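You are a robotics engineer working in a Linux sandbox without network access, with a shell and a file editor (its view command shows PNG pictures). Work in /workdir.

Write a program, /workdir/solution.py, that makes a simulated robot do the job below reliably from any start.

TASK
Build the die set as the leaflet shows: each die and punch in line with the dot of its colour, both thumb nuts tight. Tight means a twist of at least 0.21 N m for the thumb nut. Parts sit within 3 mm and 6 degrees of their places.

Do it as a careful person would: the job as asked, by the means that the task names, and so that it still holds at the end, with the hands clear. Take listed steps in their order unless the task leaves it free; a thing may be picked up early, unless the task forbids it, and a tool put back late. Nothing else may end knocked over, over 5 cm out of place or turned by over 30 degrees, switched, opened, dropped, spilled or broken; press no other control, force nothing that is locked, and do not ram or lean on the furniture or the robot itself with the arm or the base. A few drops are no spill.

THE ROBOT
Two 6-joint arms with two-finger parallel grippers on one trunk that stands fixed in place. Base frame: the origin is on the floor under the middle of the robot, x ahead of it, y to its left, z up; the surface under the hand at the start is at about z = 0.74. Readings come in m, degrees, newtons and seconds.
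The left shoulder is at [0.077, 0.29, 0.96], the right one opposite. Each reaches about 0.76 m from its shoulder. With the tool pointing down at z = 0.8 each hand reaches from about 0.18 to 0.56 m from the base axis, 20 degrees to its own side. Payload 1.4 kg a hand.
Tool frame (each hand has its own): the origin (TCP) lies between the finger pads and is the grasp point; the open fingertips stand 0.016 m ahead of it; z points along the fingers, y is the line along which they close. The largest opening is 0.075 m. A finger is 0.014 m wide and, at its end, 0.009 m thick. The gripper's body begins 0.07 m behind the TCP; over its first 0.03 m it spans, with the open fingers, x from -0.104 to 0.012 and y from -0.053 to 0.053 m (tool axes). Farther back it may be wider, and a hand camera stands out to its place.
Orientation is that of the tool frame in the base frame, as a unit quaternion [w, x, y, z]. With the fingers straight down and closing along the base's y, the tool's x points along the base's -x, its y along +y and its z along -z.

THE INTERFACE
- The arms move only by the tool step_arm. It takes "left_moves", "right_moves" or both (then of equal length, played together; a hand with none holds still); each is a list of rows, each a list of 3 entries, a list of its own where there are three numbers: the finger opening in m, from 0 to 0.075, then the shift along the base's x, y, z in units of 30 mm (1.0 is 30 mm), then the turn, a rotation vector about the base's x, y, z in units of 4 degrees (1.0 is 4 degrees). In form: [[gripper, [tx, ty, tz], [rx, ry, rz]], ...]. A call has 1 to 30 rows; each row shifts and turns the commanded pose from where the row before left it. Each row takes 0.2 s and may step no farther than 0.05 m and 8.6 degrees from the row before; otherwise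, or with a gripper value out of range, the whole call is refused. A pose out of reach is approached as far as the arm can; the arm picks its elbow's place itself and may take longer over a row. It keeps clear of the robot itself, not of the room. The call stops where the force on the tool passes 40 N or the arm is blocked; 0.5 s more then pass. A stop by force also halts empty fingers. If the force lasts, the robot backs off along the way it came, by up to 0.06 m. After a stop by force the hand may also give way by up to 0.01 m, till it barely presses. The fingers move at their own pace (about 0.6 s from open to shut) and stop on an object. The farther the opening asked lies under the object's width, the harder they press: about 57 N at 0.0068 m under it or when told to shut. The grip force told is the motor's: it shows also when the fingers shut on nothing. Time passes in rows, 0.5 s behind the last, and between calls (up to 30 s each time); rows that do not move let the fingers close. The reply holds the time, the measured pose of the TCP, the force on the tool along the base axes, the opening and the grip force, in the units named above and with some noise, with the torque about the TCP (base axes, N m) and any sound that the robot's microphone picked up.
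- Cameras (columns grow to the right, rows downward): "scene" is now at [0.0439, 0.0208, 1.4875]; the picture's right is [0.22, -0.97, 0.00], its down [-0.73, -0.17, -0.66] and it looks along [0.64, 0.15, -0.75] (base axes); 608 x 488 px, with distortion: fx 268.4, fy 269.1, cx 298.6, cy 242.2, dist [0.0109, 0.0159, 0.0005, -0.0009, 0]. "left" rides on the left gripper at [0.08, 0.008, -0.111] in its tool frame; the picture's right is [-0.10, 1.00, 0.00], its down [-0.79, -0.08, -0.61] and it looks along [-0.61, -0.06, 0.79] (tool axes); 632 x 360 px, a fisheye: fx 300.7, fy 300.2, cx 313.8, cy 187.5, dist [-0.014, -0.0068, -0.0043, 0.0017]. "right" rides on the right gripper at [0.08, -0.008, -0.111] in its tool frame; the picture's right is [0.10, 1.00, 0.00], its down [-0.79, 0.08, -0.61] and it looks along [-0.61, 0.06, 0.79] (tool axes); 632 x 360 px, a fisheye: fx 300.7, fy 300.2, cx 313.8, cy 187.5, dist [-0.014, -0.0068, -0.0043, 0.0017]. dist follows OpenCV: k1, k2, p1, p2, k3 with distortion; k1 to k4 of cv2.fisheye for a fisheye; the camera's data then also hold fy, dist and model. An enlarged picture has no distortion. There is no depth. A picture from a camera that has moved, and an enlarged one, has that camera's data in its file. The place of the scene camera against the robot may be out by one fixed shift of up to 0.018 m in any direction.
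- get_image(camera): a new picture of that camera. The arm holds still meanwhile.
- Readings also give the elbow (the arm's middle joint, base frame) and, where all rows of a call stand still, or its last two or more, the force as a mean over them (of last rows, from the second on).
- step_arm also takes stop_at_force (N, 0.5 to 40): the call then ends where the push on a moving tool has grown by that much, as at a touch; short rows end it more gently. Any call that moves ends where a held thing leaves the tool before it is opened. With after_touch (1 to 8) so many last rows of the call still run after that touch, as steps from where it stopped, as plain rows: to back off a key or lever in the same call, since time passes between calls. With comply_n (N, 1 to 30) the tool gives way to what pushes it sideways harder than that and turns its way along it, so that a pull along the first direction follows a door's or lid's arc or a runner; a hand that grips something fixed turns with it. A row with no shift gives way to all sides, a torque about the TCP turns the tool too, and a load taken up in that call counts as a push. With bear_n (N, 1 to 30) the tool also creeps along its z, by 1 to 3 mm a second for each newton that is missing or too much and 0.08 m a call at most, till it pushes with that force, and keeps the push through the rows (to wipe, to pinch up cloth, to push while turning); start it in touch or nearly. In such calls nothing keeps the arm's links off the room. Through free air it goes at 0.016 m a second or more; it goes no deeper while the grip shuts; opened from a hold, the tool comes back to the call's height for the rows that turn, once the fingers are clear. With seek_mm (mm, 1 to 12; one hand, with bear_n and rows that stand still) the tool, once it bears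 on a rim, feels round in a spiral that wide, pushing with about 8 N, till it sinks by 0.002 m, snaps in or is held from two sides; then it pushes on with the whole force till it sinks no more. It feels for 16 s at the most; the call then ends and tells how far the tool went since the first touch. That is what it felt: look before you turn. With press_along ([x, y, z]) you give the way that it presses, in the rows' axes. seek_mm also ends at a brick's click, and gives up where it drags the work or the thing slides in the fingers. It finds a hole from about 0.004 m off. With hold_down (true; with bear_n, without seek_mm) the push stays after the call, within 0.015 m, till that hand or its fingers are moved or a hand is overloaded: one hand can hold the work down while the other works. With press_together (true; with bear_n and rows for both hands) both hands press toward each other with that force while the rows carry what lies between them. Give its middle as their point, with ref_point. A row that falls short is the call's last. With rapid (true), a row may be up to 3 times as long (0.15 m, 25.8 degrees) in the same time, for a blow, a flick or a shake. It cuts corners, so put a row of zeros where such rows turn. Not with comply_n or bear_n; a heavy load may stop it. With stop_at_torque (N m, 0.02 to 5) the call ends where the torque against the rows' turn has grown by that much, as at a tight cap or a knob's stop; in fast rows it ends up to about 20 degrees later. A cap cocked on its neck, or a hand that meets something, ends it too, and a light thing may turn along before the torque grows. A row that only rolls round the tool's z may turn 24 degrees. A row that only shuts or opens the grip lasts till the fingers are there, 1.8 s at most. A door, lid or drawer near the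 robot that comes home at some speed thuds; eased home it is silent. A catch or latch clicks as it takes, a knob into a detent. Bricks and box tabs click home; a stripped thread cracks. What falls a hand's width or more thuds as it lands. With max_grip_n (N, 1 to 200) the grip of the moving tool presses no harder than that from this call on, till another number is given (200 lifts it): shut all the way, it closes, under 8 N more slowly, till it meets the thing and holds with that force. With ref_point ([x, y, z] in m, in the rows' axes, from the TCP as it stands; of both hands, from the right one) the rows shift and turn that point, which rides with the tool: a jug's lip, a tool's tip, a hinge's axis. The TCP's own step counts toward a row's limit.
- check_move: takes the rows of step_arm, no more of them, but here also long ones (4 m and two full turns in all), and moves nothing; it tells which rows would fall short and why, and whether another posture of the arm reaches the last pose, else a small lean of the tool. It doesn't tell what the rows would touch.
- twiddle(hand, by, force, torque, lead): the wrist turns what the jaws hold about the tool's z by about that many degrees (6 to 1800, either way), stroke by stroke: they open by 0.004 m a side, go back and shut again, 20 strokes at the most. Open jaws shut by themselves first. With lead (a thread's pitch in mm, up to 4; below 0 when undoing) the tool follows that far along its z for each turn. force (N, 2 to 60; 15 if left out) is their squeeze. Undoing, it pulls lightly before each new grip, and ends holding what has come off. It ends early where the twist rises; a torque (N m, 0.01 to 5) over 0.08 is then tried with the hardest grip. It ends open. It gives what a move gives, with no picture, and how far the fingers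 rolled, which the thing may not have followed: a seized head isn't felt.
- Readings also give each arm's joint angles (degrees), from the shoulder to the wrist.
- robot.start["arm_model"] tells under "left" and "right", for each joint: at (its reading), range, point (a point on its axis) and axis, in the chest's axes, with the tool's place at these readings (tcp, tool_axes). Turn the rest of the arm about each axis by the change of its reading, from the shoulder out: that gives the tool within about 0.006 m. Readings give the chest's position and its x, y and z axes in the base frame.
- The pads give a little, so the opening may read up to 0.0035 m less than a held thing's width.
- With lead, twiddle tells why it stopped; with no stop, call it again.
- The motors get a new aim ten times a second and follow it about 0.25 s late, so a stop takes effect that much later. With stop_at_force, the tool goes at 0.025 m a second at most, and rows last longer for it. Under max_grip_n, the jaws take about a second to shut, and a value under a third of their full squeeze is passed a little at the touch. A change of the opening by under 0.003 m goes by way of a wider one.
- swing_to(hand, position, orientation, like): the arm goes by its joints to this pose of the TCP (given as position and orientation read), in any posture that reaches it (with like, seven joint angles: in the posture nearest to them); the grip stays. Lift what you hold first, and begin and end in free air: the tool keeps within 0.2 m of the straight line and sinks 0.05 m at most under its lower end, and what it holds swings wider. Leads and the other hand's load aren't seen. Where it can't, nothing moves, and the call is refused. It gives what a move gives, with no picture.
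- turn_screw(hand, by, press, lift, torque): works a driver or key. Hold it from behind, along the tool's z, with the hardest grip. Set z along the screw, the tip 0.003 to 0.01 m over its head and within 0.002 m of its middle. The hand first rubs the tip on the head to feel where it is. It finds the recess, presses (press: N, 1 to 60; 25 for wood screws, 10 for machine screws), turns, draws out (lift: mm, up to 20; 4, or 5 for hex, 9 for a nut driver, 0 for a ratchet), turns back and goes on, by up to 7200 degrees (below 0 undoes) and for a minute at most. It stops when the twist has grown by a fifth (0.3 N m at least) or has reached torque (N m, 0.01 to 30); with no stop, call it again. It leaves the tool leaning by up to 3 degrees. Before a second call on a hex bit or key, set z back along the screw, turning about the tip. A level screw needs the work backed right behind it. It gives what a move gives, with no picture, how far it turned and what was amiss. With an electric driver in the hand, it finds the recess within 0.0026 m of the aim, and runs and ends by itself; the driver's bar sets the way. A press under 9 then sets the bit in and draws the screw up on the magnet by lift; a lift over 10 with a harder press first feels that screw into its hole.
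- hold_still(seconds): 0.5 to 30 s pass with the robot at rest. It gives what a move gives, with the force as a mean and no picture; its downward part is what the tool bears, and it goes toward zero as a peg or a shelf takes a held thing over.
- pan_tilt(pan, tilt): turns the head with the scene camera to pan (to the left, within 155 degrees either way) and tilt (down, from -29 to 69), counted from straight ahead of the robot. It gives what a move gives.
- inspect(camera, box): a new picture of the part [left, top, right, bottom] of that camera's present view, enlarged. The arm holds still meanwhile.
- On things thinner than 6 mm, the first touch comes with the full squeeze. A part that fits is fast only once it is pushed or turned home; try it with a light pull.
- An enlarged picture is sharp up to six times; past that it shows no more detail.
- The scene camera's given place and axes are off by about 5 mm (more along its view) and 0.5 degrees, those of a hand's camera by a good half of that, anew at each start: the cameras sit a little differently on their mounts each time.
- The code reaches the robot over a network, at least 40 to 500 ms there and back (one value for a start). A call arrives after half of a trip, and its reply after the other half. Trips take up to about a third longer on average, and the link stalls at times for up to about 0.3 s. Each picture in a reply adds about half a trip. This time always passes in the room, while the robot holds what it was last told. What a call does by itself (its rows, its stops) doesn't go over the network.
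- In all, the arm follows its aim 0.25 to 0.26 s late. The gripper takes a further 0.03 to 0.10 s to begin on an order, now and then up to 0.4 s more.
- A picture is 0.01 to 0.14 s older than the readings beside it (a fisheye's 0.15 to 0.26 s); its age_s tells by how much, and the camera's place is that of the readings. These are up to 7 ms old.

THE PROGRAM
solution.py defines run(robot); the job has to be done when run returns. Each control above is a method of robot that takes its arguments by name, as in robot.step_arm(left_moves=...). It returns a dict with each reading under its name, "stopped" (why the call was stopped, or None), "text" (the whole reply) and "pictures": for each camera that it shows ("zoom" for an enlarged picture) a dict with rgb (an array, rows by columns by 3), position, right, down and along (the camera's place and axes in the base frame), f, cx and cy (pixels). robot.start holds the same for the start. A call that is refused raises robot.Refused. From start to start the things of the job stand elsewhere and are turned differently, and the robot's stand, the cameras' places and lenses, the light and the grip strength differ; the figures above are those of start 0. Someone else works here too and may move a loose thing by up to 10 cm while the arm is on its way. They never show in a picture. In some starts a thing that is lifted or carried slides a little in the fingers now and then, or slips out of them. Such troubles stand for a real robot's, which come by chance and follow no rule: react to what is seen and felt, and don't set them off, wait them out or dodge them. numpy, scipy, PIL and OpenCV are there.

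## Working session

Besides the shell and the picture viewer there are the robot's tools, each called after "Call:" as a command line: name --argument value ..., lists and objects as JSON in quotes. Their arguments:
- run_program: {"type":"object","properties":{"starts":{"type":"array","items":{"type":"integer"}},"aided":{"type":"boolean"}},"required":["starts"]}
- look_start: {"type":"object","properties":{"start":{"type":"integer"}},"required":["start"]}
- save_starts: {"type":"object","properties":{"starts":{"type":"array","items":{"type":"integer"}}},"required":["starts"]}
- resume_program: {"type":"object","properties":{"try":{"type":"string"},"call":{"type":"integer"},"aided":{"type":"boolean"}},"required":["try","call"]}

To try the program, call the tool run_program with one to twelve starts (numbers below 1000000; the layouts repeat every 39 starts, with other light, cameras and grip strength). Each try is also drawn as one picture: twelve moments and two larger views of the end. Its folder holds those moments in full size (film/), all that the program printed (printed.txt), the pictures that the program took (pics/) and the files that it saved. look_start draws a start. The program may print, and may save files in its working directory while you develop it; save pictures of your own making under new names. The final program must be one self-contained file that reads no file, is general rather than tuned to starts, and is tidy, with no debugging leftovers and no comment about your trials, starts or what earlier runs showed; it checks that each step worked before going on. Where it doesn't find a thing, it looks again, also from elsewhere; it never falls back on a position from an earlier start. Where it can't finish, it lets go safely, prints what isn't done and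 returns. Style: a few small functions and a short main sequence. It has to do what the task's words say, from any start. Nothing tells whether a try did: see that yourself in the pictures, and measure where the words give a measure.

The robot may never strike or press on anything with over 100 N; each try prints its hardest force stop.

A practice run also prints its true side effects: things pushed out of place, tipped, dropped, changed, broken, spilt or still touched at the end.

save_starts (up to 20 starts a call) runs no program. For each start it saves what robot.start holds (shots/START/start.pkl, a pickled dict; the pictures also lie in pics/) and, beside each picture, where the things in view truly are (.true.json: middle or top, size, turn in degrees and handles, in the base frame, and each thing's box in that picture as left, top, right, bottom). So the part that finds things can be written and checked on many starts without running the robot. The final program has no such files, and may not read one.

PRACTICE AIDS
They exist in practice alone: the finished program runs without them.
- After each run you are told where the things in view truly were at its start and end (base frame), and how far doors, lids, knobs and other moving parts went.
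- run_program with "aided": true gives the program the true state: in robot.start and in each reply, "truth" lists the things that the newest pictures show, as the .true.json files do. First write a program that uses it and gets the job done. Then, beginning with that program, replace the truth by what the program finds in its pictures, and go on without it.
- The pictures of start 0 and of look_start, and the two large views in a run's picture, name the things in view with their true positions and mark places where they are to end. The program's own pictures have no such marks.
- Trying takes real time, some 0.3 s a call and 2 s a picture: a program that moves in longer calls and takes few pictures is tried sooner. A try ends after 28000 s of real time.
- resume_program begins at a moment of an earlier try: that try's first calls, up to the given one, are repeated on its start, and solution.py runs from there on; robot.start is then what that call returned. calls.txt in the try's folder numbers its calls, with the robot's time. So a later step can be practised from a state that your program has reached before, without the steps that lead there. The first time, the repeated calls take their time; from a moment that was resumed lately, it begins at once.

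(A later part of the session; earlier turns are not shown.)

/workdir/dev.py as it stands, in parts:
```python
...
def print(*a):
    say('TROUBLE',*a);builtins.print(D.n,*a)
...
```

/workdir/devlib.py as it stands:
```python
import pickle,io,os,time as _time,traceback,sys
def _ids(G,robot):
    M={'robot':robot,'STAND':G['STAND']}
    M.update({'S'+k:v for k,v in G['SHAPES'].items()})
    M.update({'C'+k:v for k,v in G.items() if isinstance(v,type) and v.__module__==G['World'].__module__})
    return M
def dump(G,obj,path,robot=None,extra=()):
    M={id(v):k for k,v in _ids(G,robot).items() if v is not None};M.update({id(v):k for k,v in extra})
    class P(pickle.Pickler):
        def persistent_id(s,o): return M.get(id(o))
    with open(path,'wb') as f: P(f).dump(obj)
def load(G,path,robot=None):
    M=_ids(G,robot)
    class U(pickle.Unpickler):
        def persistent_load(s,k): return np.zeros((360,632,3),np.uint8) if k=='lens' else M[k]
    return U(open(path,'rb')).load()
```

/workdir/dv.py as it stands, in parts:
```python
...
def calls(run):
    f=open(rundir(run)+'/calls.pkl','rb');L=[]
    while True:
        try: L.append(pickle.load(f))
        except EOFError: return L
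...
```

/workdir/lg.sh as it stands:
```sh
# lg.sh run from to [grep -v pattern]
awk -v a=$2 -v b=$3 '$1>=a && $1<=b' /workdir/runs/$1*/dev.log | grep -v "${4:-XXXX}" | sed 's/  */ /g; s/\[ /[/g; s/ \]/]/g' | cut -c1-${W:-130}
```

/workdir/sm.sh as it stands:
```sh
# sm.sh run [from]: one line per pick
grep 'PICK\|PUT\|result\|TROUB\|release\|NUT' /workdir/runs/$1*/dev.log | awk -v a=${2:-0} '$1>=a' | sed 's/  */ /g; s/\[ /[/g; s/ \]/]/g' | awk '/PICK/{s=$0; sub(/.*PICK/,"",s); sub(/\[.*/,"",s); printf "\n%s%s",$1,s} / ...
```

```bash
cd /workdir && cat > t9.py <<'E'
from dv import *
L=calls('028')
print([k for k in L[5][3]]);
last={}
for n,name,k,r in L:
    cnt={}
    for a in r.get('truth',()):
        nm=a['name'];c=np.array(a.get('centre'))*1000
        if nm in('purple spring','bronze spacer'): nm+= ' A' if c[1]>200 else ' B'
        if any(x in nm for x in('die','plate','spring','spacer','punch','base')):
            if nm not in last or norm(last[nm]-c)>.9:
                if nm in last and c[2]<900 and (nm.split()[-1] in ('die','A','B') or 'black' in nm or 'base' in nm or 'silver' in nm): print(n,nm,c.round(1),'from',last[nm].round(1))
                last[nm]=c
print(L[-1][3].get('truth') or [l[3]['truth'] for l in L if l[3].get('truth')][-1][:3])
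E
python t9.py
```

```text
['stopped', 'text', 't', 'left_position', 'left_orientation', 'left_force', 'left_wrist_torque', 'left_width', 'left_gripper_force', 'left_joint angles', 'left_elbow', 'right_position', 'right_orientation', 'right_force', 'right_wrist_torque', 'right_width', 'right_gripper_force', 'right_joint angles', 'right_elbow', "left joints allow a turn about the tool's z of", 'chest position', 'chest axes', 'head pan, tilt', 'truth']
379 bronze spacer A [292. 330. 772.] from [346. 216. 772.]
379 purple spring A [292. 330. 807.] from [346. 216. 807.]
380 bronze spacer A [346. 216. 772.] from [292. 330. 772.]
380 purple spring A [346. 216. 807.] from [292. 330. 807.]
380 bronze spacer A [292. 330. 772.] from [346. 216. 772.]
380 purple spring A [292. 330. 807.] from [346. 216. 807.]
381 bronze spacer A [346. 216. 772.] from [292. 330. 772.]
381 purple spring A [346. 216. 807.] from [292. 330. 807.]
381 bronze spacer A [292. 330. 772.] from [346. 216. 772.]
381 purple spring A [292. 330. 807.] from [346. 216. 807.]
382 bronze spacer A [346. 216. 772.] from [292. 330. 772.]
382 purple spring A [346. 216. 807.] from [292. 330. 807.]
382 bronze spacer A [292. 330. 772.] from [346. 216. 772.]
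382 purple spring A [292. 330. 807.] from [346. 216. 807.]
383 bronze spacer A [346. 216. 772.] from [292. 330. 772.]
383 purple spring A [346. 216. 807.] from [292. 330. 807.]
383 bronze spacer A [292. 330. 772.] from [346. 216. 772.]
383 purple spring A [292. 330. 807.] from [346. 216. 807.]
384 bronze spacer A [346. 216. 772.] from [292. 330. 772.]
384 purple spring A [346. 216. 807.] from [292. 330. 807.]
384 bronze spacer A [292. 330. 772.] from [346. 216. 772.]
384 purple spring A [292. 330. 807.] from [346. 216. 807.]
385 bronze spacer A [346. 216. 772.] from [292. 330. 772.]
385 purple spring A [346. 216. 807.] from [292. 330. 807.]
385 bronze spacer A [292. 330. 772.] from [346. 216. 772.]
385 purple spring A [292. 330. 807.] from [346. 216. 807.]
386 bronze spacer A [346. 216. 772.] from [292. 330. 772.]
386 purple spring A [346. 216. 807.] from [292. 330. 807.]
386 bronze spacer A [292. 330. 772.] from [346. 216. 772.]
386 purple spring A [292. 330. 807.] from [346. 216. 807.]
387 bronze spacer A [346. 216. 772.] from [292. 330. 772.]
387 purple spring A [346. 216. 807.] from [292. 330. 807.]
387 bronze spacer A [292. 330. 772.] from [346. 216. 772.]
387 purple spring A [292. 330. 807.] from [346. 216. 807.]
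388 bronze spacer A [346. 216. 772.] from [292. 330. 772.]
388 purple spring A [346. 216. 807.] from [292. 330. 807.]
388 bronze spacer A [292. 330. 772.] from [346. 216. 772.]
388 purple spring A [292. 330. 807.] from [346. 216. 807.]
389 bronze spacer A [346. 216. 772.] from [292. 330. 772.]
389 purple spring A [346. 216. 807.] from [292. 330. 807.]
389 bronze spacer A [292. 330. 772.] from [346. 216. 772.]
389 purple spring A [292. 330. 807.] from [346. 216. 807.]
390 silver punch plate [443. 611. 788.] from [442. 611. 757.]
390 bronze spacer A [346. 216. 772.] from [292. 330. 772.]
390 purple spring A [346. 216. 807.] from [292. 330. 807.]
390 bronze spacer A [292. 330. 772.] from [346. 216. 772.]
390 purple spring A [292. 330. 807.] from [346. 216. 807.]
391 bronze spacer A [346. 216. 772.] from [292. 330. 772.]
391 purple spring A [346. 216. 807.] from [292. 330. 807.]
391 bronze spacer A [292. 330. 772.] from [346. 216. 772.]
391 purple spring A [292. 330. 807.] from [346. 216. 807.]
392 bronze spacer A [346. 216. 772.] from [292. 330. 772.]
392 purple spring A [346. 216. 807.] from [292. 330. 807.]
392 bronze spacer A [292. 330. 772.] from [346. 216. 772.]
392 purple spring A [292. 330. 807.] from [346. 216. 807.]
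393 silver punch plate [321. 273. 893.] from [331. 291. 905.]
393 bronze spacer A [346. 216. 772.] from [292. 330. 772.]
393 purple spring A [346. 216. 807.] from [292. 330. 807.]
393 bronze spacer A [292. 330. 772.] from [346. 216. 772.]
393 purple spring A [292. 330. 807.] from [346. 216. 807.]
394 bronze spacer A [346. 216. 772.] from [292. 330. 772.]
394 purple spring A [346. 216. 807.] from [292. 330. 807.]
394 bronze spacer A [292. 330. 772.] from [346. 216. 772.]
394 purple spring A [292. 330. 807.] from [346. 216. 807.]
395 silver punch plate [320. 274. 880.] from [321. 273. 893.]
395 bronze spacer A [346. 216. 772.] from [292. 330. 772.]
395 purple spring A [346. 216. 807.] from [292. 330. 807.]
395 bronze spacer A [292. 330. 772.] from [346. 216. 772.]
395 purple spring A [292. 330. 807.] from [346. 216. 807.]
396 silver punch plate [320. 274. 879.] from [320. 274. 880.]
396 bronze spacer A [346. 216. 772.] from [292. 330. 772.]
396 purple spring A [346. 216. 807.] from [292. 330. 807.]
396 bronze spacer A [292. 330. 772.] from [346. 216. 772.]
396 purple spring A [292. 330. 807.] from [346. 216. 807.]
397 bronze spacer A [346. 216. 772.] from [292. 330. 772.]
397 purple spring A [346. 216. 807.] from [292. 330. 807.]
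397 bronze spacer A [292. 330. 772.] from [346. 216. 772.]
397 purple spring A [292. 330. 807.] from [346. 216. 807.]
398 bronze spacer A [346. 216. 772.] from [292. 330. 772.]
398 purple spring A [346. 216. 807.] from [292. 330. 807.]
398 bronze spacer A [292. 330. 772.] from [346. 216. 772.]
398 purple spring A [292. 330. 807.] from [346. 216. 807.]
399 silver punch plate [320. 275. 879.] from [320. 274. 879.]
399 bronze spacer A [346. 216. 772.] from [292. 330. 772.]
399 purple spring A [346. 216. 807.] from [292. 330. 807.]
399 bronze spacer A [292. 330. 772.] from [346. 216. 772.]
399 purple spring A [292. 330. 807.] from [346. 216. 807.]
400 silver punch plate [320. 275. 878.] from [320. 275. 879.]
400 bronze spacer A [346. 216. 772.] from [292. 330. 772.]
400 purple spring A [346. 216. 807.] from [292. 330. 807.]
400 bronze spacer A [292. 330. 772.] from [346. 216. 772.]
400 purple spring A [292. 330. 807.] from [346. 216. 807.]
401 silver punch plate [320. 275. 868.] from [320. 275. 878.]
401 bronze spacer A [346. 216. 772.] from [292. 330. 772.]
401 purple spring A [346. 216. 807.] from [292. 330. 807.]
401 bronze spacer A [292. 330. 772.] from [346. 216. 772.]
401 purple spring A [292. 330. 807.] from [346. 216. 807.]
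402 bronze spacer A [346. 216. 772.] from [292. 330. 772.]
402 purple spring A [346. 216. 807.] from [292. 330. 807.]
402 bronze spacer A [292. 330. 772.] from [346. 216. 772.]
402 purple spring A [292. 330. 807.] from [346. 216. 807.]
403 silver punch plate [319. 275. 851.] from [320. 275. 868.]
403 bronze spacer A [346. 216. 772.] from [292. 330. 772.]
403 purple spring A [346. 216. 807.] from [292. 330. 807.]
403 bronze spacer A [292. 330. 772.] from [346. 216. 772.]
403 purple spring A [292. 330. 807.] from [346. 216. 807.]
404 bronze spacer A [346. 216. 772.] from [292. 330. 772.]
404 purple spring A [346. 216. 807.] from [292. 330. 807.]
404 bronze spacer A [292. 330. 772.] from [346. 216. 772.]
404 purple spring A [292. 330. 807.] from [346. 216. 807.]
405 silver punch plate [319. 273. 834.] from [319. 275. 851.]
405 bronze spacer A [346. 216. 772.] from [292. 330. 772.]
405 purple spring A [346. 216. 807.] from [292. 330. 807.]
405 bronze spacer A [292. 330. 772.] from [346. 216. 772.]
405 purple spring A [292. 330. 807.] from [346. 216. 807.]
406 bronze spacer A [346. 216. 772.] from [292. 330. 772.]
406 purple spring A [346. 216. 807.] from [292. 330. 807.]
406 bronze spacer A [292. 330. 772.] from [346. 216. 772.]
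406 purple spring A [292. 330. 807.] from [346. 216. 807.]
407 yellow die [325. 262. 772.] from [325. 262. 773.]
407 silver punch plate [319. 273. 828.] from [319. 273. 834.]
407 bronze spacer A [346. 216. 772.] from [292. 330. 772.]
407 purple spring A [346. 216. 807.] from [292. 330. 807.]
407 bronze spacer A [292. 330. 772.] from [346. 216. 772.]
407 purple spring A [293. 330. 807.] from [346. 216. 807.]
408 bronze spacer A [346. 216. 772.] from [292. 330. 772.]
408 purple spring A [346. 216. 807.] from [293. 330. 807.]
408 bronze spacer A [292. 330. 772.] from [346. 216. 772.]
408 purple spring A [293. 330. 807.] from [346. 216. 807.]
409 bronze spacer A [346. 216. 772.] from [292. 330. 772.]
409 purple spring A [346. 216. 807.] from [293. 330. 807.]
409 bronze spacer A [292. 330. 772.] from [346. 216. 772.]
409 purple spring A [293. 330. 807.] from [346. 216. 807.]
410 silver punch plate [320. 273. 828.] from [319. 273. 828.]
410 bronze spacer A [346. 216. 772.] from [292. 330. 772.]
410 purple spring A [346. 216. 806.] from [293. 330. 807.]
410 bronze spacer A [292. 330. 772.] from [346. 216. 772.]
410 purple spring A [293. 330. 807.] from [346. 216. 806.]
411 bronze spacer A [346. 216. 772.] from [292. 330. 772.]
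411 purple spring A [346. 216. 806.] from [293. 330. 807.]
411 bronze spacer A [292. 330. 772.] from [346. 216. 772.]
411 purple spring A [293. 330. 807.] from [346. 216. 806.]
412 yellow die [325. 262. 773.] from [325. 262. 772.]
412 bronze spacer A [346. 216. 772.] from [292. 330. 772.]
412 purple spring A [346. 216. 806.] from [293. 330. 807.]
412 bronze spacer A [292. 330. 772.] from [346. 216. 772.]
412 purple spring A [293. 330. 807.] from [346. 216. 806.]
413 silver punch plate [319. 273. 828.] from [320. 273. 828.]
413 bronze spacer A [346. 216. 772.] from [292. 330. 772.]
413 purple spring A [346. 216. 806.] from [293. 330. 807.]
413 bronze spacer A [292. 330. 772.] from [346. 216. 772.]
413 purple spring A [293. 330. 807.] from [346. 216. 806.]
414 bronze spacer A [346. 216. 772.] from [292. 330. 772.]
414 purple spring A [346. 216. 806.] from [293. 330. 807.]
414 bronze spacer A [292. 330. 772.] from [346. 216. 772.]
414 purple spring A [293. 330. 807.] from [346. 216. 806.]
415 bronze spacer A [346. 216. 772.] from [292. 330. 772.]
415 purple spring A [346. 216. 806.] from [293. 330. 807.]
415 bronze spacer A [292. 330. 772.] from [346. 216. 772.]
415 purple spring A [293. 330. 807.] from [346. 216. 806.]
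416 silver punch plate [319. 273. 827.] from [319. 273. 828.]
416 bronze spacer A [346. 216. 772.] from [292. 330. 772.]
416 purple spring A [346. 216. 807.] from [293. 330. 807.]
416 bronze spacer A [292. 330. 772.] from [346. 216. 772.]
416 purple spring A [292. 330. 806.] from [346. 216. 807.]
417 bronze spacer A [346. 216. 772.] from [292. 330. 772.]
417 purple spring A [346. 216. 807.] from [292. 330. 806.]
417 bronze spacer A [292. 330. 772.] from [346. 216. 772.]
417 purple spring A [292. 330. 806.] from [346. 216. 807.]
418 bronze spacer A [346. 216. 772.] from [292. 330. 772.]
418 purple spring A [346. 216. 807.] from [292. 330. 806.]
418 bronze spacer A [292. 330. 772.] from [346. 216. 772.]
418 purple spring A [292. 330. 806.] from [346. 216. 807.]
419 bronze spacer A [346. 216. 772.] from [292. 330. 772.]
419 purple spring A [346. 216. 807.] from [292. 330. 806.]
419 bronze spacer A [292. 330. 772.] from [346. 216. 772.]
419 purple spring A [292. 330. 806.] from [346. 216. 807.]
420 bronze spacer A [346. 216. 772.] from [292. 330. 772.]
420 purple spring A [346. 216. 807.] from [292. 330. 806.]
420 bronze spacer A [292. 330. 772.] from [346. 216. 772.]
420 purple spring A [292. 330. 806.] from [346. 216. 807.]
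421 bronze spacer A [346. 216. 772.] from [292. 330. 772.]
421 purple spring A [346. 216. 807.] from [292. 330. 806.]
421 bronze spacer A [292. 330. 772.] from [346. 216. 772.]
421 purple spring A [292. 330. 806.] from [346. 216. 807.]
422 bronze spacer A [346. 216. 772.] from [292. 330. 772.]
422 purple spring A [346. 216. 807.] from [292. 330. 806.]
422 bronze spacer A [292. 330. 772.] from [346. 216. 772.]
422 purple spring A [292. 330. 806.] from [346. 216. 807.]
423 bronze spacer A [346. 216. 772.] from [292. 330. 772.]
423 purple spring A [346. 216. 807.] from [292. 330. 806.]
423 bronze spacer A [292. 330. 772.] from [346. 216. 772.]
423 purple spring A [292. 330. 806.] from [346. 216. 807.]
424 bronze spacer A [346. 216. 772.] from [292. 330. 772.]
424 purple spring A [346. 216. 807.] from [292. 330. 806.]
424 bronze spacer A [292. 330. 772.] from [346. 216. 772.]
424 purple spring A [292. 330. 806.] from [346. 216. 807.]
425 bronze spacer A [346. 216. 772.] from [292. 330. 772.]
425 purple spring A [346. 216. 807.] from [292. 330. 806.]
425 bronze spacer A [292. 330. 772.] from [346. 216. 772.]
425 purple spring A [292. 330. 806.] from [346. 216. 807.]
426 bronze spacer A [346. 216. 772.] from [292. 330. 772.]
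426 purple spring A [346. 216. 807.] from [292. 330. 806.]
426 bronze spacer A [292. 330. 772.] from [346. 216. 772.]
426 purple spring A [292. 330. 806.] from [346. 216. 807.]
427 bronze spacer A [346. 216. 772.] from [292. 330. 772.]
427 purple spring A [346. 216. 807.] from [292. 330. 806.]
427 bronze spacer A [292. 330. 772.] from [346. 216. 772.]
427 purple spring A [292. 330. 806.] from [346. 216. 807.]
428 bronze spacer A [346. 216. 772.] from [292. 330. 772.]
428 purple spring A [346. 216. 807.] from [292. 330. 806.]
428 bronze spacer A [292. 330. 772.] from [346. 216. 772.]
428 purple spring A [292. 330. 806.] from [346. 216. 807.]
429 bronze spacer A [346. 216. 772.] from [292. 330. 772.]
429 purple spring A [346. 216. 807.] from [292. 330. 806.]
429 bronze spacer A [292. 330. 772.] from [346. 216. 772.]
429 purple spring A [292. 330. 806.] from [346. 216. 807.]
430 bronze spacer A [346. 216. 772.] from [292. 330. 772.]
430 purple spring A [346. 216. 807.] from [292. 330. 806.]
430 bronze spacer A [292. 330. 772.] from [346. 216. 772.]
430 purple spring A [292. 330. 806.] from [346. 216. 807.]
431 bronze spacer A [346. 216. 772.] from [292. 330. 772.]
431 purple spring A [346. 216. 807.] from [292. 330. 806.]
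431 bronze spacer A [292. 330. 772.] from [346. 216. 772.]
431 purple spring A [292. 330. 806.] from [346. 216. 807.]
432 bronze spacer A [346. 216. 772.] from [292. 330. 772.]
432 purple spring A [346. 216. 807.] from [292. 330. 806.]
432 bronze spacer A [292. 330. 772.] from [346. 216. 772.]
432 purple spring A [292. 330. 806.] from [346. 216. 807.]
433 bronze spacer A [346. 216. 772.] from [292. 330. 772.]
433 purple spring A [346. 216. 807.] from [292. 330. 806.]
433 bronze spacer A [292. 330. 772.] from [346. 216. 772.]
433 purple spring A [292. 330. 806.] from [346. 216. 807.]
434 bronze spacer A [346. 216. 772.] from [292. 330. 772.]
434 purple spring A [346. 216. 807.] from [292. 330. 806.]
434 bronze spacer A [292. 330. 772.] from [346. 216. 772.]
434 purple spring A [292. 330. 806.] from [346. 216. 807.]
435 bronze spacer A [346. 216. 772.] from [292. 330. 772.]
435 purple spring A [346. 216. 807.] from [292. 330. 806.]
435 bronze spacer A [292. 330. 772.] from [346. 216. 772.]
435 purple spring A [292. 330. 806.] from [346. 216. 807.]
436 bronze spacer A [346. 216. 772.] from [292. 330. 772.]
436 purple spring A [346. 216. 807.] from [292. 330. 806.]
436 bronze spacer A [292. 330. 772.] from [346. 216. 772.]
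436 purple spring A [292. 330. 806.] from [346. 216. 807.]
437 bronze spacer A [346. 216. 772.] from [292. 330. 772.]
437 purple spring A [346. 216. 807.] from [292. 330. 806.]
< truncated lines 249-863 >
....]
590 bronze spacer A [292. 330. 772.] from [346. 216. 772.]
590 purple spring A [293. 330. 805.] from [346. 216. 807.]
591 bronze spacer A [346. 216. 772.] from [292. 330. 772.]
591 purple spring A [346. 216. 807.] from [293. 330. 805.]
591 bronze spacer A [292. 330. 772.] from [346. 216. 772.]
591 purple spring A [293. 330. 805.] from [346. 216. 807.]
592 bronze spacer A [346. 216. 772.] from [292. 330. 772.]
592 purple spring A [346. 216. 807.] from [293. 330. 805.]
592 bronze spacer A [292. 330. 772.] from [346. 216. 772.]
592 purple spring A [293. 330. 805.] from [346. 216. 807.]
593 bronze spacer A [346. 216. 772.] from [292. 330. 772.]
593 purple spring A [346. 216. 807.] from [293. 330. 805.]
593 bronze spacer A [292. 330. 772.] from [346. 216. 772.]
593 purple spring A [293. 330. 805.] from [346. 216. 807.]
594 bronze spacer A [346. 216. 772.] from [292. 330. 772.]
594 purple spring A [346. 216. 807.] from [293. 330. 805.]
594 bronze spacer A [292. 330. 772.] from [346. 216. 772.]
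594 purple spring A [293. 330. 805.] from [346. 216. 807.]
595 bronze spacer A [346. 216. 772.] from [292. 330. 772.]
595 purple spring A [346. 216. 807.] from [293. 330. 805.]
595 bronze spacer A [292. 330. 772.] from [346. 216. 772.]
595 purple spring A [293. 330. 805.] from [346. 216. 807.]
596 bronze spacer A [346. 216. 772.] from [292. 330. 772.]
596 purple spring A [346. 216. 807.] from [293. 330. 805.]
596 bronze spacer A [292. 330. 772.] from [346. 216. 772.]
596 purple spring A [293. 330. 805.] from [346. 216. 807.]
597 yellow die [325. 261. 772.] from [325. 261. 773.]
597 bronze spacer A [346. 216. 772.] from [292. 330. 772.]
597 purple spring A [346. 216. 807.] from [293. 330. 805.]
597 bronze spacer A [292. 330. 772.] from [346. 216. 772.]
597 purple spring A [293. 330. 805.] from [346. 216. 807.]
598 bronze spacer A [346. 216. 772.] from [292. 330. 772.]
598 purple spring A [346. 216. 807.] from [293. 330. 805.]
598 bronze spacer A [292. 330. 772.] from [346. 216. 772.]
598 purple spring A [293. 330. 805.] from [346. 216. 807.]
599 yellow die [325. 261. 773.] from [325. 261. 772.]
599 bronze spacer A [346. 216. 772.] from [292. 330. 772.]
599 purple spring A [346. 216. 807.] from [293. 330. 805.]
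599 bronze spacer A [292. 330. 772.] from [346. 216. 772.]
599 purple spring A [293. 330. 805.] from [346. 216. 807.]
600 bronze spacer A [346. 216. 772.] from [292. 330. 772.]
600 purple spring A [346. 216. 807.] from [293. 330. 805.]
600 bronze spacer A [292. 330. 772.] from [346. 216. 772.]
600 purple spring A [293. 330. 805.] from [346. 216. 807.]
601 bronze spacer A [346. 216. 772.] from [292. 330. 772.]
601 purple spring A [346. 216. 807.] from [293. 330. 805.]
601 bronze spacer A [292. 330. 772.] from [346. 216. 772.]
601 purple spring A [293. 330. 805.] from [346. 216. 807.]
602 bronze spacer A [346. 216. 772.] from [292. 330. 772.]
602 purple spring A [346. 216. 807.] from [293. 330. 805.]
602 bronze spacer A [292. 330. 772.] from [346. 216. 772.]
602 purple spring A [293. 330. 805.] from [346. 216. 807.]
603 yellow die [325. 261. 772.] from [325. 261. 773.]
603 bronze spacer A [346. 216. 772.] from [292. 330. 772.]
603 purple spring A [346. 216. 807.] from [293. 330. 805.]
603 bronze spacer A [292. 330. 772.] from [346. 216. 772.]
603 purple spring A [293. 330. 805.] from [346. 216. 807.]
604 bronze spacer A [346. 216. 772.] from [292. 330. 772.]
604 purple spring A [346. 216. 807.] from [293. 330. 805.]
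604 bronze spacer A [292. 330. 772.] from [346. 216. 772.]
604 purple spring A [293. 330. 805.] from [346. 216. 807.]
605 bronze spacer A [346. 216. 772.] from [292. 330. 772.]
605 purple spring A [346. 216. 807.] from [293. 330. 805.]
605 bronze spacer A [292. 330. 772.] from [346. 216. 772.]
605 purple spring A [293. 330. 805.] from [346. 216. 807.]
606 bronze spacer A [346. 216. 772.] from [292. 330. 772.]
606 purple spring A [346. 216. 807.] from [293. 330. 805.]
606 bronze spacer A [292. 330. 772.] from [346. 216. 772.]
606 purple spring A [293. 330. 805.] from [346. 216. 807.]
607 bronze spacer A [346. 216. 772.] from [292. 330. 772.]
607 purple spring A [346. 216. 807.] from [293. 330. 805.]
607 bronze spacer A [292. 330. 772.] from [346. 216. 772.]
607 purple spring A [293. 330. 805.] from [346. 216. 807.]
608 bronze spacer A [346. 216. 772.] from [292. 330. 772.]
608 purple spring A [346. 216. 807.] from [293. 330. 805.]
608 bronze spacer A [292. 330. 772.] from [346. 216. 772.]
608 purple spring A [293. 330. 805.] from [346. 216. 807.]
609 bronze spacer A [346. 216. 772.] from [292. 330. 772.]
609 purple spring A [346. 216. 807.] from [293. 330. 805.]
609 bronze spacer A [292. 330. 772.] from [346. 216. 772.]
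609 purple spring A [293. 330. 805.] from [346. 216. 807.]
610 bronze spacer A [346. 216. 772.] from [292. 330. 772.]
610 purple spring A [346. 216. 807.] from [293. 330. 805.]
610 bronze spacer A [292. 330. 772.] from [346. 216. 772.]
610 purple spring A [293. 330. 805.] from [346. 216. 807.]
611 bronze spacer A [346. 216. 772.] from [292. 330. 772.]
611 purple spring A [346. 216. 807.] from [293. 330. 805.]
611 bronze spacer A [292. 330. 772.] from [346. 216. 772.]
611 purple spring A [293. 330. 805.] from [346. 216. 807.]
612 bronze spacer A [346. 216. 772.] from [292. 330. 772.]
612 purple spring A [346. 216. 807.] from [293. 330. 805.]
612 bronze spacer A [292. 330. 772.] from [346. 216. 772.]
612 purple spring A [293. 330. 805.] from [346. 216. 807.]
613 bronze spacer A [346. 216. 772.] from [292. 330. 772.]
613 purple spring A [346. 216. 807.] from [293. 330. 805.]
613 bronze spacer A [292. 330. 772.] from [346. 216. 772.]
613 purple spring A [293. 330. 805.] from [346. 216. 807.]
614 bronze spacer A [346. 216. 772.] from [292. 330. 772.]
614 purple spring A [346. 216. 807.] from [293. 330. 805.]
614 bronze spacer A [292. 330. 772.] from [346. 216. 772.]
614 purple spring A [293. 330. 805.] from [346. 216. 807.]
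615 bronze spacer A [346. 216. 772.] from [292. 330. 772.]
615 purple spring A [346. 216. 807.] from [293. 330. 805.]
615 bronze spacer A [292. 330. 772.] from [346. 216. 772.]
615 purple spring A [293. 330. 805.] from [346. 216. 807.]
616 bronze spacer A [346. 216. 772.] from [292. 330. 772.]
616 purple spring A [346. 216. 807.] from [293. 330. 805.]
616 bronze spacer A [292. 330. 772.] from [346. 216. 772.]
616 purple spring A [293. 330. 805.] from [346. 216. 807.]
617 bronze spacer A [346. 216. 772.] from [292. 330. 772.]
617 purple spring A [346. 216. 807.] from [293. 330. 805.]
617 bronze spacer A [292. 330. 772.] from [346. 216. 772.]
617 purple spring A [293. 330. 805.] from [346. 216. 807.]
618 bronze spacer A [346. 216. 772.] from [292. 330. 772.]
618 purple spring A [346. 216. 807.] from [293. 330. 805.]
618 bronze spacer A [292. 330. 772.] from [346. 216. 772.]
618 purple spring A [293. 330. 805.] from [346. 216. 807.]
619 bronze spacer A [346. 216. 772.] from [292. 330. 772.]
619 purple spring A [346. 216. 807.] from [293. 330. 805.]
619 bronze spacer A [292. 330. 772.] from [346. 216. 772.]
619 purple spring A [293. 330. 805.] from [346. 216. 807.]
620 bronze spacer A [346. 216. 772.] from [292. 330. 772.]
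620 purple spring A [346. 216. 807.] from [293. 330. 805.]
620 bronze spacer A [292. 330. 772.] from [346. 216. 772.]
620 purple spring A [293. 330. 805.] from [346. 216. 807.]
621 bronze spacer A [346. 216. 772.] from [292. 330. 772.]
621 purple spring A [346. 216. 807.] from [293. 330. 805.]
621 bronze spacer A [292. 330. 772.] from [346. 216. 772.]
621 purple spring A [293. 330. 805.] from [346. 216. 807.]
622 bronze spacer A [346. 216. 772.] from [292. 330. 772.]
622 purple spring A [346. 216. 807.] from [293. 330. 805.]
622 bronze spacer A [292. 330. 772.] from [346. 216. 772.]
622 purple spring A [293. 330. 805.] from [346. 216. 807.]
623 bronze spacer A [346. 216. 772.] from [292. 330. 772.]
623 purple spring A [346. 216. 807.] from [293. 330. 805.]
623 bronze spacer A [292. 330. 772.] from [346. 216. 772.]
623 purple spring A [293. 330. 805.] from [346. 216. 807.]
624 yellow die [325. 261. 773.] from [325. 261. 772.]
624 bronze spacer A [346. 216. 772.] from [292. 330. 772.]
624 purple spring A [346. 216. 807.] from [293. 330. 805.]
624 bronze spacer A [292. 330. 772.] from [346. 216. 772.]
624 purple spring A [293. 330. 805.] from [346. 216. 807.]
625 bronze spacer A [346. 216. 772.] from [292. 330. 772.]
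625 purple spring A [346. 216. 807.] from [293. 330. 805.]
625 bronze spacer A [292. 330. 772.] from [346. 216. 772.]
625 purple spring A [293. 330. 805.] from [346. 216. 807.]
626 yellow die [325. 261. 772.] from [325. 261. 773.]
626 bronze spacer A [346. 216. 772.] from [292. 330. 772.]
626 purple spring A [346. 216. 807.] from [293. 330. 805.]
626 bronze spacer A [292. 330. 772.] from [346. 216. 772.]
626 purple spring A [293. 330. 805.] from [346. 216. 807.]
627 bronze spacer A [346. 216. 772.] from [292. 330. 772.]
627 purple spring A [346. 216. 807.] from [293. 330. 805.]
627 bronze spacer A [292. 330. 772.] from [346. 216. 772.]
627 purple spring A [293. 330. 805.] from [346. 216. 807.]
628 bronze spacer A [346. 216. 772.] from [292. 330. 772.]
628 purple spring A [346. 216. 807.] from [293. 330. 805.]
628 bronze spacer A [292. 330. 772.] from [346. 216. 772.]
628 purple spring A [293. 330. 805.] from [346. 216. 807.]
629 bronze spacer A [346. 216. 772.] from [292. 330. 772.]
629 purple spring A [346. 216. 807.] from [293. 330. 805.]
629 bronze spacer A [292. 330. 772.] from [346. 216. 772.]
629 purple spring A [293. 330. 805.] from [346. 216. 807.]
630 bronze spacer A [346. 216. 772.] from [292. 330. 772.]
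630 purple spring A [346. 216. 807.] from [293. 330. 805.]
630 bronze spacer A [292. 330. 772.] from [346. 216. 772.]
630 purple spring A [293. 330. 805.] from [346. 216. 807.]
631 bronze spacer A [346. 216. 772.] from [292. 330. 772.]
631 purple spring A [346. 216. 807.] from [293. 330. 805.]
631 bronze spacer A [292. 330. 772.] from [346. 216. 772.]
631 purple spring A [293. 330. 805.] from [346. 216. 807.]
632 bronze spacer A [346. 216. 772.] from [292. 330. 772.]
632 purple spring A [346. 216. 807.] from [293. 330. 805.]
632 bronze spacer A [292. 330. 772.] from [346. 216. 772.]
632 purple spring A [293. 330. 805.] from [346. 216. 807.]
633 bronze spacer A [346. 216. 772.] from [292. 330. 772.]
633 purple spring A [346. 216. 807.] from [293. 330. 805.]
633 bronze spacer A [292. 330. 772.] from [346. 216. 772.]
633 purple spring A [293. 330. 805.] from [346. 216. 807.]
634 bronze spacer A [346. 216. 772.] from [292. 330. 772.]
634 purple spring A [346. 216. 807.] from [293. 330. 805.]
634 bronze spacer A [292. 330. 772.] from [346. 216. 772.]
634 purple spring A [293. 330. 805.] from [346. 216. 807.]
635 bronze spacer A [346. 216. 772.] from [292. 330. 772.]
635 purple spring A [346. 216. 807.] from [293. 330. 805.]
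635 bronze spacer A [292. 330. 772.] from [346. 216. 772.]
635 purple spring A [293. 330. 805.] from [346. 216. 807.]
636 bronze spacer A [346. 216. 772.] from [292. 330. 772.]
636 purple spring A [346. 216. 807.] from [293. 330. 805.]
636 bronze spacer A [292. 330. 772.] from [346. 216. 772.]
636 purple spring A [293. 330. 805.] from [346. 216. 807.]
637 bronze spacer A [346. 216. 772.] from [292. 330. 772.]
637 purple spring A [346. 216. 807.] from [293. 330. 805.]
637 bronze spacer A [292. 330. 772.] from [346. 216. 772.]
637 purple spring A [293. 330. 805.] from [346. 216. 807.]
638 bronze spacer A [346. 216. 772.] from [292. 330. 772.]
638 purple spring A [346. 216. 807.] from [293. 330. 805.]
638 bronze spacer A [292. 330. 772.] from [346. 216. 772.]
638 purple spring A [293. 330. 805.] from [346. 216. 807.]
639 bronze spacer A [346. 216. 772.] from [292. 330. 772.]
639 purple spring A [346. 216. 807.] from [293. 330. 805.]
639 bronze spacer A [292. 330. 772.] from [346. 216. 772.]
639 purple spring A [293. 330. 805.] from [346. 216. 807.]
640 bronze spacer A [346. 216. 772.] from [292. 330. 772.]
640 purple spring A [346. 216. 807.] from [293. 330. 805.]
640 bronze spacer A [292. 330. 772.] from [346. 216. 772.]
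640 purple spring A [293. 330. 805.] from [346. 216. 807.]
641 bronze spacer A [346. 216. 772.] from [292. 330. 772.]
641 purple spring A [346. 216. 807.] from [293. 330. 805.]
641 bronze spacer A [292. 330. 772.] from [346. 216. 772.]
641 purple spring A [293. 330. 805.] from [346. 216. 807.]
642 bronze spacer A [346. 216. 772.] from [292. 330. 772.]
642 purple spring A [346. 216. 807.] from [293. 330. 805.]
642 bronze spacer A [292. 330. 772.] from [346. 216. 772.]
642 purple spring A [293. 330. 805.] from [346. 216. 807.]
[{'name': 'die set base', 'centre': [0.319, 0.273, 0.804], 'size': [0.17, 0.08, 0.128], 'yaw': -65.0, 'tilt': 0, 'foot_top_z': [0.74, 0.868]}, {'name': 'green die', 'centre': [0.303, 0.307, 0.764], 'size': [0.019, 0.019, 0.024], 'yaw': -133.0, 'tilt': 0, 'foot_top_z': [0.752, 0.776]}, {'name': 'green punch', 'centre': [0.303, 0.307, 0.811], 'size': [0.015, 0.015, 0.061], 'yaw': 9.0, 'tilt': 1, 'foot_top_z': [0.781, 0.842]}, {'name': 'red die', 'centre': [0.314, 0.285, 0.764], 'size': [0.019, 0.019, 0.024], 'yaw': 61.0, 'tilt': 0, 'foot_top_z': [0.752, 0.776]}, {'name': 'red punch', 'centre': [0.313, 0.284, 0.812], 'size': [0.015, 0.015, 0.061], 'yaw': -101.0, 'tilt': 2, 'foot_top_z': [0.781, 0.842]}, {'name': 'yellow die', 'centre': [0.325, 0.261, 0.772], 'size': [0.019, 0.019, 0.024], 'yaw': -33.0, 'tilt': 85, 'foot_top_z': [0.758, 0.787]}, {'name': 'yellow punch', 'centre': [0.324, 0.261, 0.812], 'size': [0.015, 0.015, 0.061], 'yaw': 84.0, 'tilt': 1, 'foot_top_z': [0.782, 0.843]}, {'name': 'blue die', 'centre': [0.335, 0.239, 0.764], 'size': [0.019, 0.019, 0.024], 'yaw': 94.0, 'tilt': 0, 'foot_top_z': [0.752, 0.776]}, {'name': 'blue punch', 'centre': [0.335, 0.239, 0.812], 'size': [0.015, 0.015, 0.061], 'yaw': -120.0, 'tilt': 1, 'foot_top_z': [0.782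, 0.843]}, {'name': 'black stripper plate', 'centre': [0.319, 0.273, 0.786], 'size': [0.16, 0.042, 0.008], 'yaw': 115.0, 'tilt': 5, 'foot_top_z': [0.779, 0.793]}, {'name': 'silver punch plate', 'centre': [0.319, 0.273, 0.827], 'size': [0.16, 0.042, 0.01], 'yaw': 115.0, 'tilt': 3, 'foot_top_z': [0.82, 0.834]}, {'name': 'orange top plate', 'centre': [0.32, 0.273, 0.89], 'size': [0.16, 0.042, 0.012], 'yaw': -65.0, 'tilt': 1, 'foot_top_z': [0.882, 0.897]}, {'name': 'bronze spacer', 'centre': [0.346, 0.216, 0.772], 'size': [0.022, 0.022, 0.016], 'yaw': 147.0, 'tilt': 0, 'foot_top_z': [0.764, 0.78]}, {'name': 'purple spring', 'centre': [0.346, 0.216, 0.807], 'size': [0.022, 0.022, 0.032], 'yaw': -90.0, 'tilt': 3, 'foot_top_z': [0.79, 0.824]}, {'name': 'bronze spacer', 'centre': [0.292, 0.33, 0.772], 'size': [0.022, 0.022, 0.016], 'yaw': -88.0, 'tilt': 0, 'foot_top_z': [0.764, 0.78]}, {'name': 'purple spring', 'centre': [0.293, 0.33, 0.805], 'size': [0.022, 0.022, 0.032], 'yaw': 111.0, 'tilt': 2, 'foot_top_z': [0.789, 0.822]}]
```

```bash
cd /workdir && cat > tr.py <<'E'
# tr.py run name [from to]: truth track of one thing, changes only (max 25 lines)
from dv import *
L=calls(sys.argv[1]);a0,a1=(map(int,sys.argv[3:5]) if len(sys.argv)>3 else (0,1e9));last=[];out=[]
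for n,name,k,r in L:
    for a in r.get('truth',()):
        if a['name']==sys.argv[2] and a0<=n<=a1:
            c=np.r_[np.array(a['centre'])*1000,a['tilt']/2]
            if not any(norm(l-c)<1.8 for l in last[-2:]): last.append(c);out.append(f"{n}:{c[:3].round().astype(int).tolist()}t{a['tilt']}y{a['yaw']:.0f}".replace(' ',''))
print(' '.join(out[:60]))
E
python tr.py 027_start3 "yellow die"; bash sm.sh 027_start3
```

```text
1:[333,-174,798]t0y-100 62:[331,-172,826]t1y-100 64:[325,265,843]t1y-108 66:[322,263,793]t1y-109 68:[324,263,780]t0y-109 72:[324,262,769]t0y-108 75:[322,262,798]t0y-108 76:[368,453,766]t1y-8 78:[371,455,756]t0y-8 80:[370,455,752]t0y-7 98:[372,457,781]t0y-8 100:[328,261,834]t0y12 102:[324,261,794]t1y12 104:[324,262,780]t0y11 106:[324,262,770]t0y11 108:[324,262,765]t0y10

27 red die left tilt -10 roll 0 -> set rel 0.0 [0. 0.2 -0.] L0.2 
51 yellow die left tilt 20 roll 0 -> set rel 1.0 !73 -> bench rel 0.0 [-0.2 -0.6 -0.] L1.2 
89 yellow die left tilt 0 roll 0 -> set rel 1.0 [-0.1 -0.3 -0.1] L0.1 
112 green die left tilt 0 roll 0 -> set rel 0.0 [-0. -0. -0.] L0.1 
142 blue die left tilt 20 roll 0 -> bench rel 0.0 [0.3 -0. -0.6] L0.3 
164 blue die left tilt 0 roll 0 -> set rel 0.0 [-0.1 -0.2 0.] L0.4 
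189 bronze spacer left tilt 0 roll 0 -> set rel 30.0 [-0.1 -0.3 -0.] L0.2 
220 bronze spacer left tilt 0 roll 0 -> set rel 30.0 [-0.4 -0.1 -0.] L0.3 
249 black stripper plate left tilt 10 roll 0 -> set rel 0.0 [-0.5 0. 0.] L0.1 
286 purple spring left tilt 0 roll 0 -> set rel 0.0 [-0.1 -0.1 3.] L1.2 
321 purple spring left tilt 0 roll 0 -> set rel 0.0 [-0.1 -0.3 0.1] L0.5 
350 purple spring left tilt 0 roll 0 -> set rel 0.0 [-0. -0.2 0.1] L0.5 
378 silver punch plate left tilt 10 roll 0 !390 !392 !394 !396 !398 !400 !402 !404 !406 
```

```bash
cd /workdir && python - <<'E'
from dv import *
L=calls('027_start3')
prev=None
for n,name,k,r in L:
    t=[a for a in r.get('truth',()) if a['name']=='yellow die']
    s=(tuple(np.round(np.array(t[0]['centre'])*500)*2),t[0]['tilt']) if t else None
    if n>105 and s!=prev: print(n,name,s,end='; ')
    prev=s
E
echo; W=120 bash lg.sh 027_start3 108 113 'holder'
```

```text
106 step_arm ((np.float64(324.0), np.float64(262.0), np.float64(770.0)), 0); 108 step_arm ((np.float64(324.0), np.float64(262.0), np.float64(764.0)), 0); 
 108 153.9 slide 4.8 miss [0.1 -0. 0.2 0. 0.2 -0.1] F [0.7, -0.7, 2.5]
 109 153.9 see yellow die 0.45/0.63 d [-0.1 -0.3 0.5 0.2 -0.3 -0.] sd[0.7 0.2 0.9] f374
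 109 153.9 see silver base 0.88 d [0.1 -0.2 0.2 0. 0. -0.] sd[0.2 0.1 0.3] f374
 109 153.9 see orange top plate 0.83 d [0.1 0. -0.1 0. -0.1 -0.] sd[0.7 0.7 0.4] f374
 109 153.9 over [-0.1 -0.2 -0.] entry 12 L0.6
 110 155.8 grip 26.0 -> 26.0 0.1
 111 157.3 slide 25.0 miss [1.6 0.3 -0.4 -0.1 -0.3 0.1] F [0.3, 0.3, -2.2]
 112 157.3 see silver base 0.89 d [0.3 0.3 -0.2 -0.1 0. 0.1] sd[0.2 0.1 0.3] f385
 112 157.3 see yellow die 0.87 d [0.2 0.3 0.1 0.1 -0.1 0.] sd[0.3 0.2 0.4] f385
 112 157.3 result yellow die [-0.1 -0.3 -0.1] L0.1
 112 157.3 CHECKPOINT 112
 112 157.3 plan cost 8.7 1.4s
 112 157.3 PICK green die left tilt 0 roll 0 [0.3 0.4 31.]
```

```bash
cd /workdir && python - <<'E'
import json,glob,numpy as np
for s in range(20):
    T=json.load(open(glob.glob(f'shots/{s}/pics/*scene*.true.json')[0]))
    T=T if isinstance(T,list) else T.get('things',T)
    b=[a for a in T if 'base' in a['name']]
    if not b: print(s,'-');continue
    b=b[0];c=np.array(b['centre'][:2]);u=np.array([np.cos(np.radians(b['yaw'])),np.sin(np.radians(b['yaw']))])
    print(s,c,b['yaw'],[(round(np.linalg.norm(c+k*.063*u-[.06,.3]),2),round(np.linalg.norm(c+k*.063*u-[.06,-.3]),2)) for k in(-1,1)].__repr__().replace('np.float64',''))
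E
```

```text
0 [0.438 0.145] -70.0 [((0.37), (0.62)), ((0.45), (0.56))]
1 [0.311 0.404] 89.0 [((0.25), (0.69)), ((0.3), (0.81))]
2 [0.396 0.217] 40.0 [((0.31), (0.56)), ((0.39), (0.68))]
3 [0.319 0.273] -65.0 [((0.23), (0.67)), ((0.3), (0.59))]
4 [0.371 0.28 ] -109.0 [((0.33), (0.72)), ((0.3), (0.6))]
5 [0.396 0.294] -146.0 [((0.39), (0.74)), ((0.29), (0.63))]
6 [0.294 0.325] 69.0 [((0.21), (0.6)), ((0.27), (0.73))]
7 [0.359 0.298] -131.0 [((0.34), (0.73)), ((0.26), (0.61))]
8 [0.289 0.235] 52.0 [((0.22), (0.52)), ((0.27), (0.64))]
9 [0.388 0.068] -84.0 [((0.36), (0.54)), ((0.45), (0.45))]
10 [0.345 0.091] 146.0 [((0.42), (0.49)), ((0.29), (0.49))]
11 [0.398 0.196] -64.0 [((0.31), (0.63)), ((0.4), (0.57))]
12 [0.46  0.262] -89.0 [((0.4), (0.74)), ((0.41), (0.64))]
13 [0.491 0.184] 97.0 [((0.47), (0.61)), ((0.43), (0.69))]
14 [0.372 0.227] -87.0 [((0.31), (0.67)), ((0.34), (0.56))]
15 [0.343 0.152] -92.0 [((0.3), (0.59)), ((0.35), (0.48))]
16 [0.461 0.288] -91.0 [((0.41), (0.77)), ((0.41), (0.66))]
17 [0.413 0.101] -91.0 [((0.38), (0.58)), ((0.44), (0.49))]
18 [0.342 0.286] -109.0 [((0.31), (0.71)), ((0.27), (0.59))]
19 [0.386 0.076] -86.0 [((0.36), (0.54)), ((0.44), (0.46))]
```

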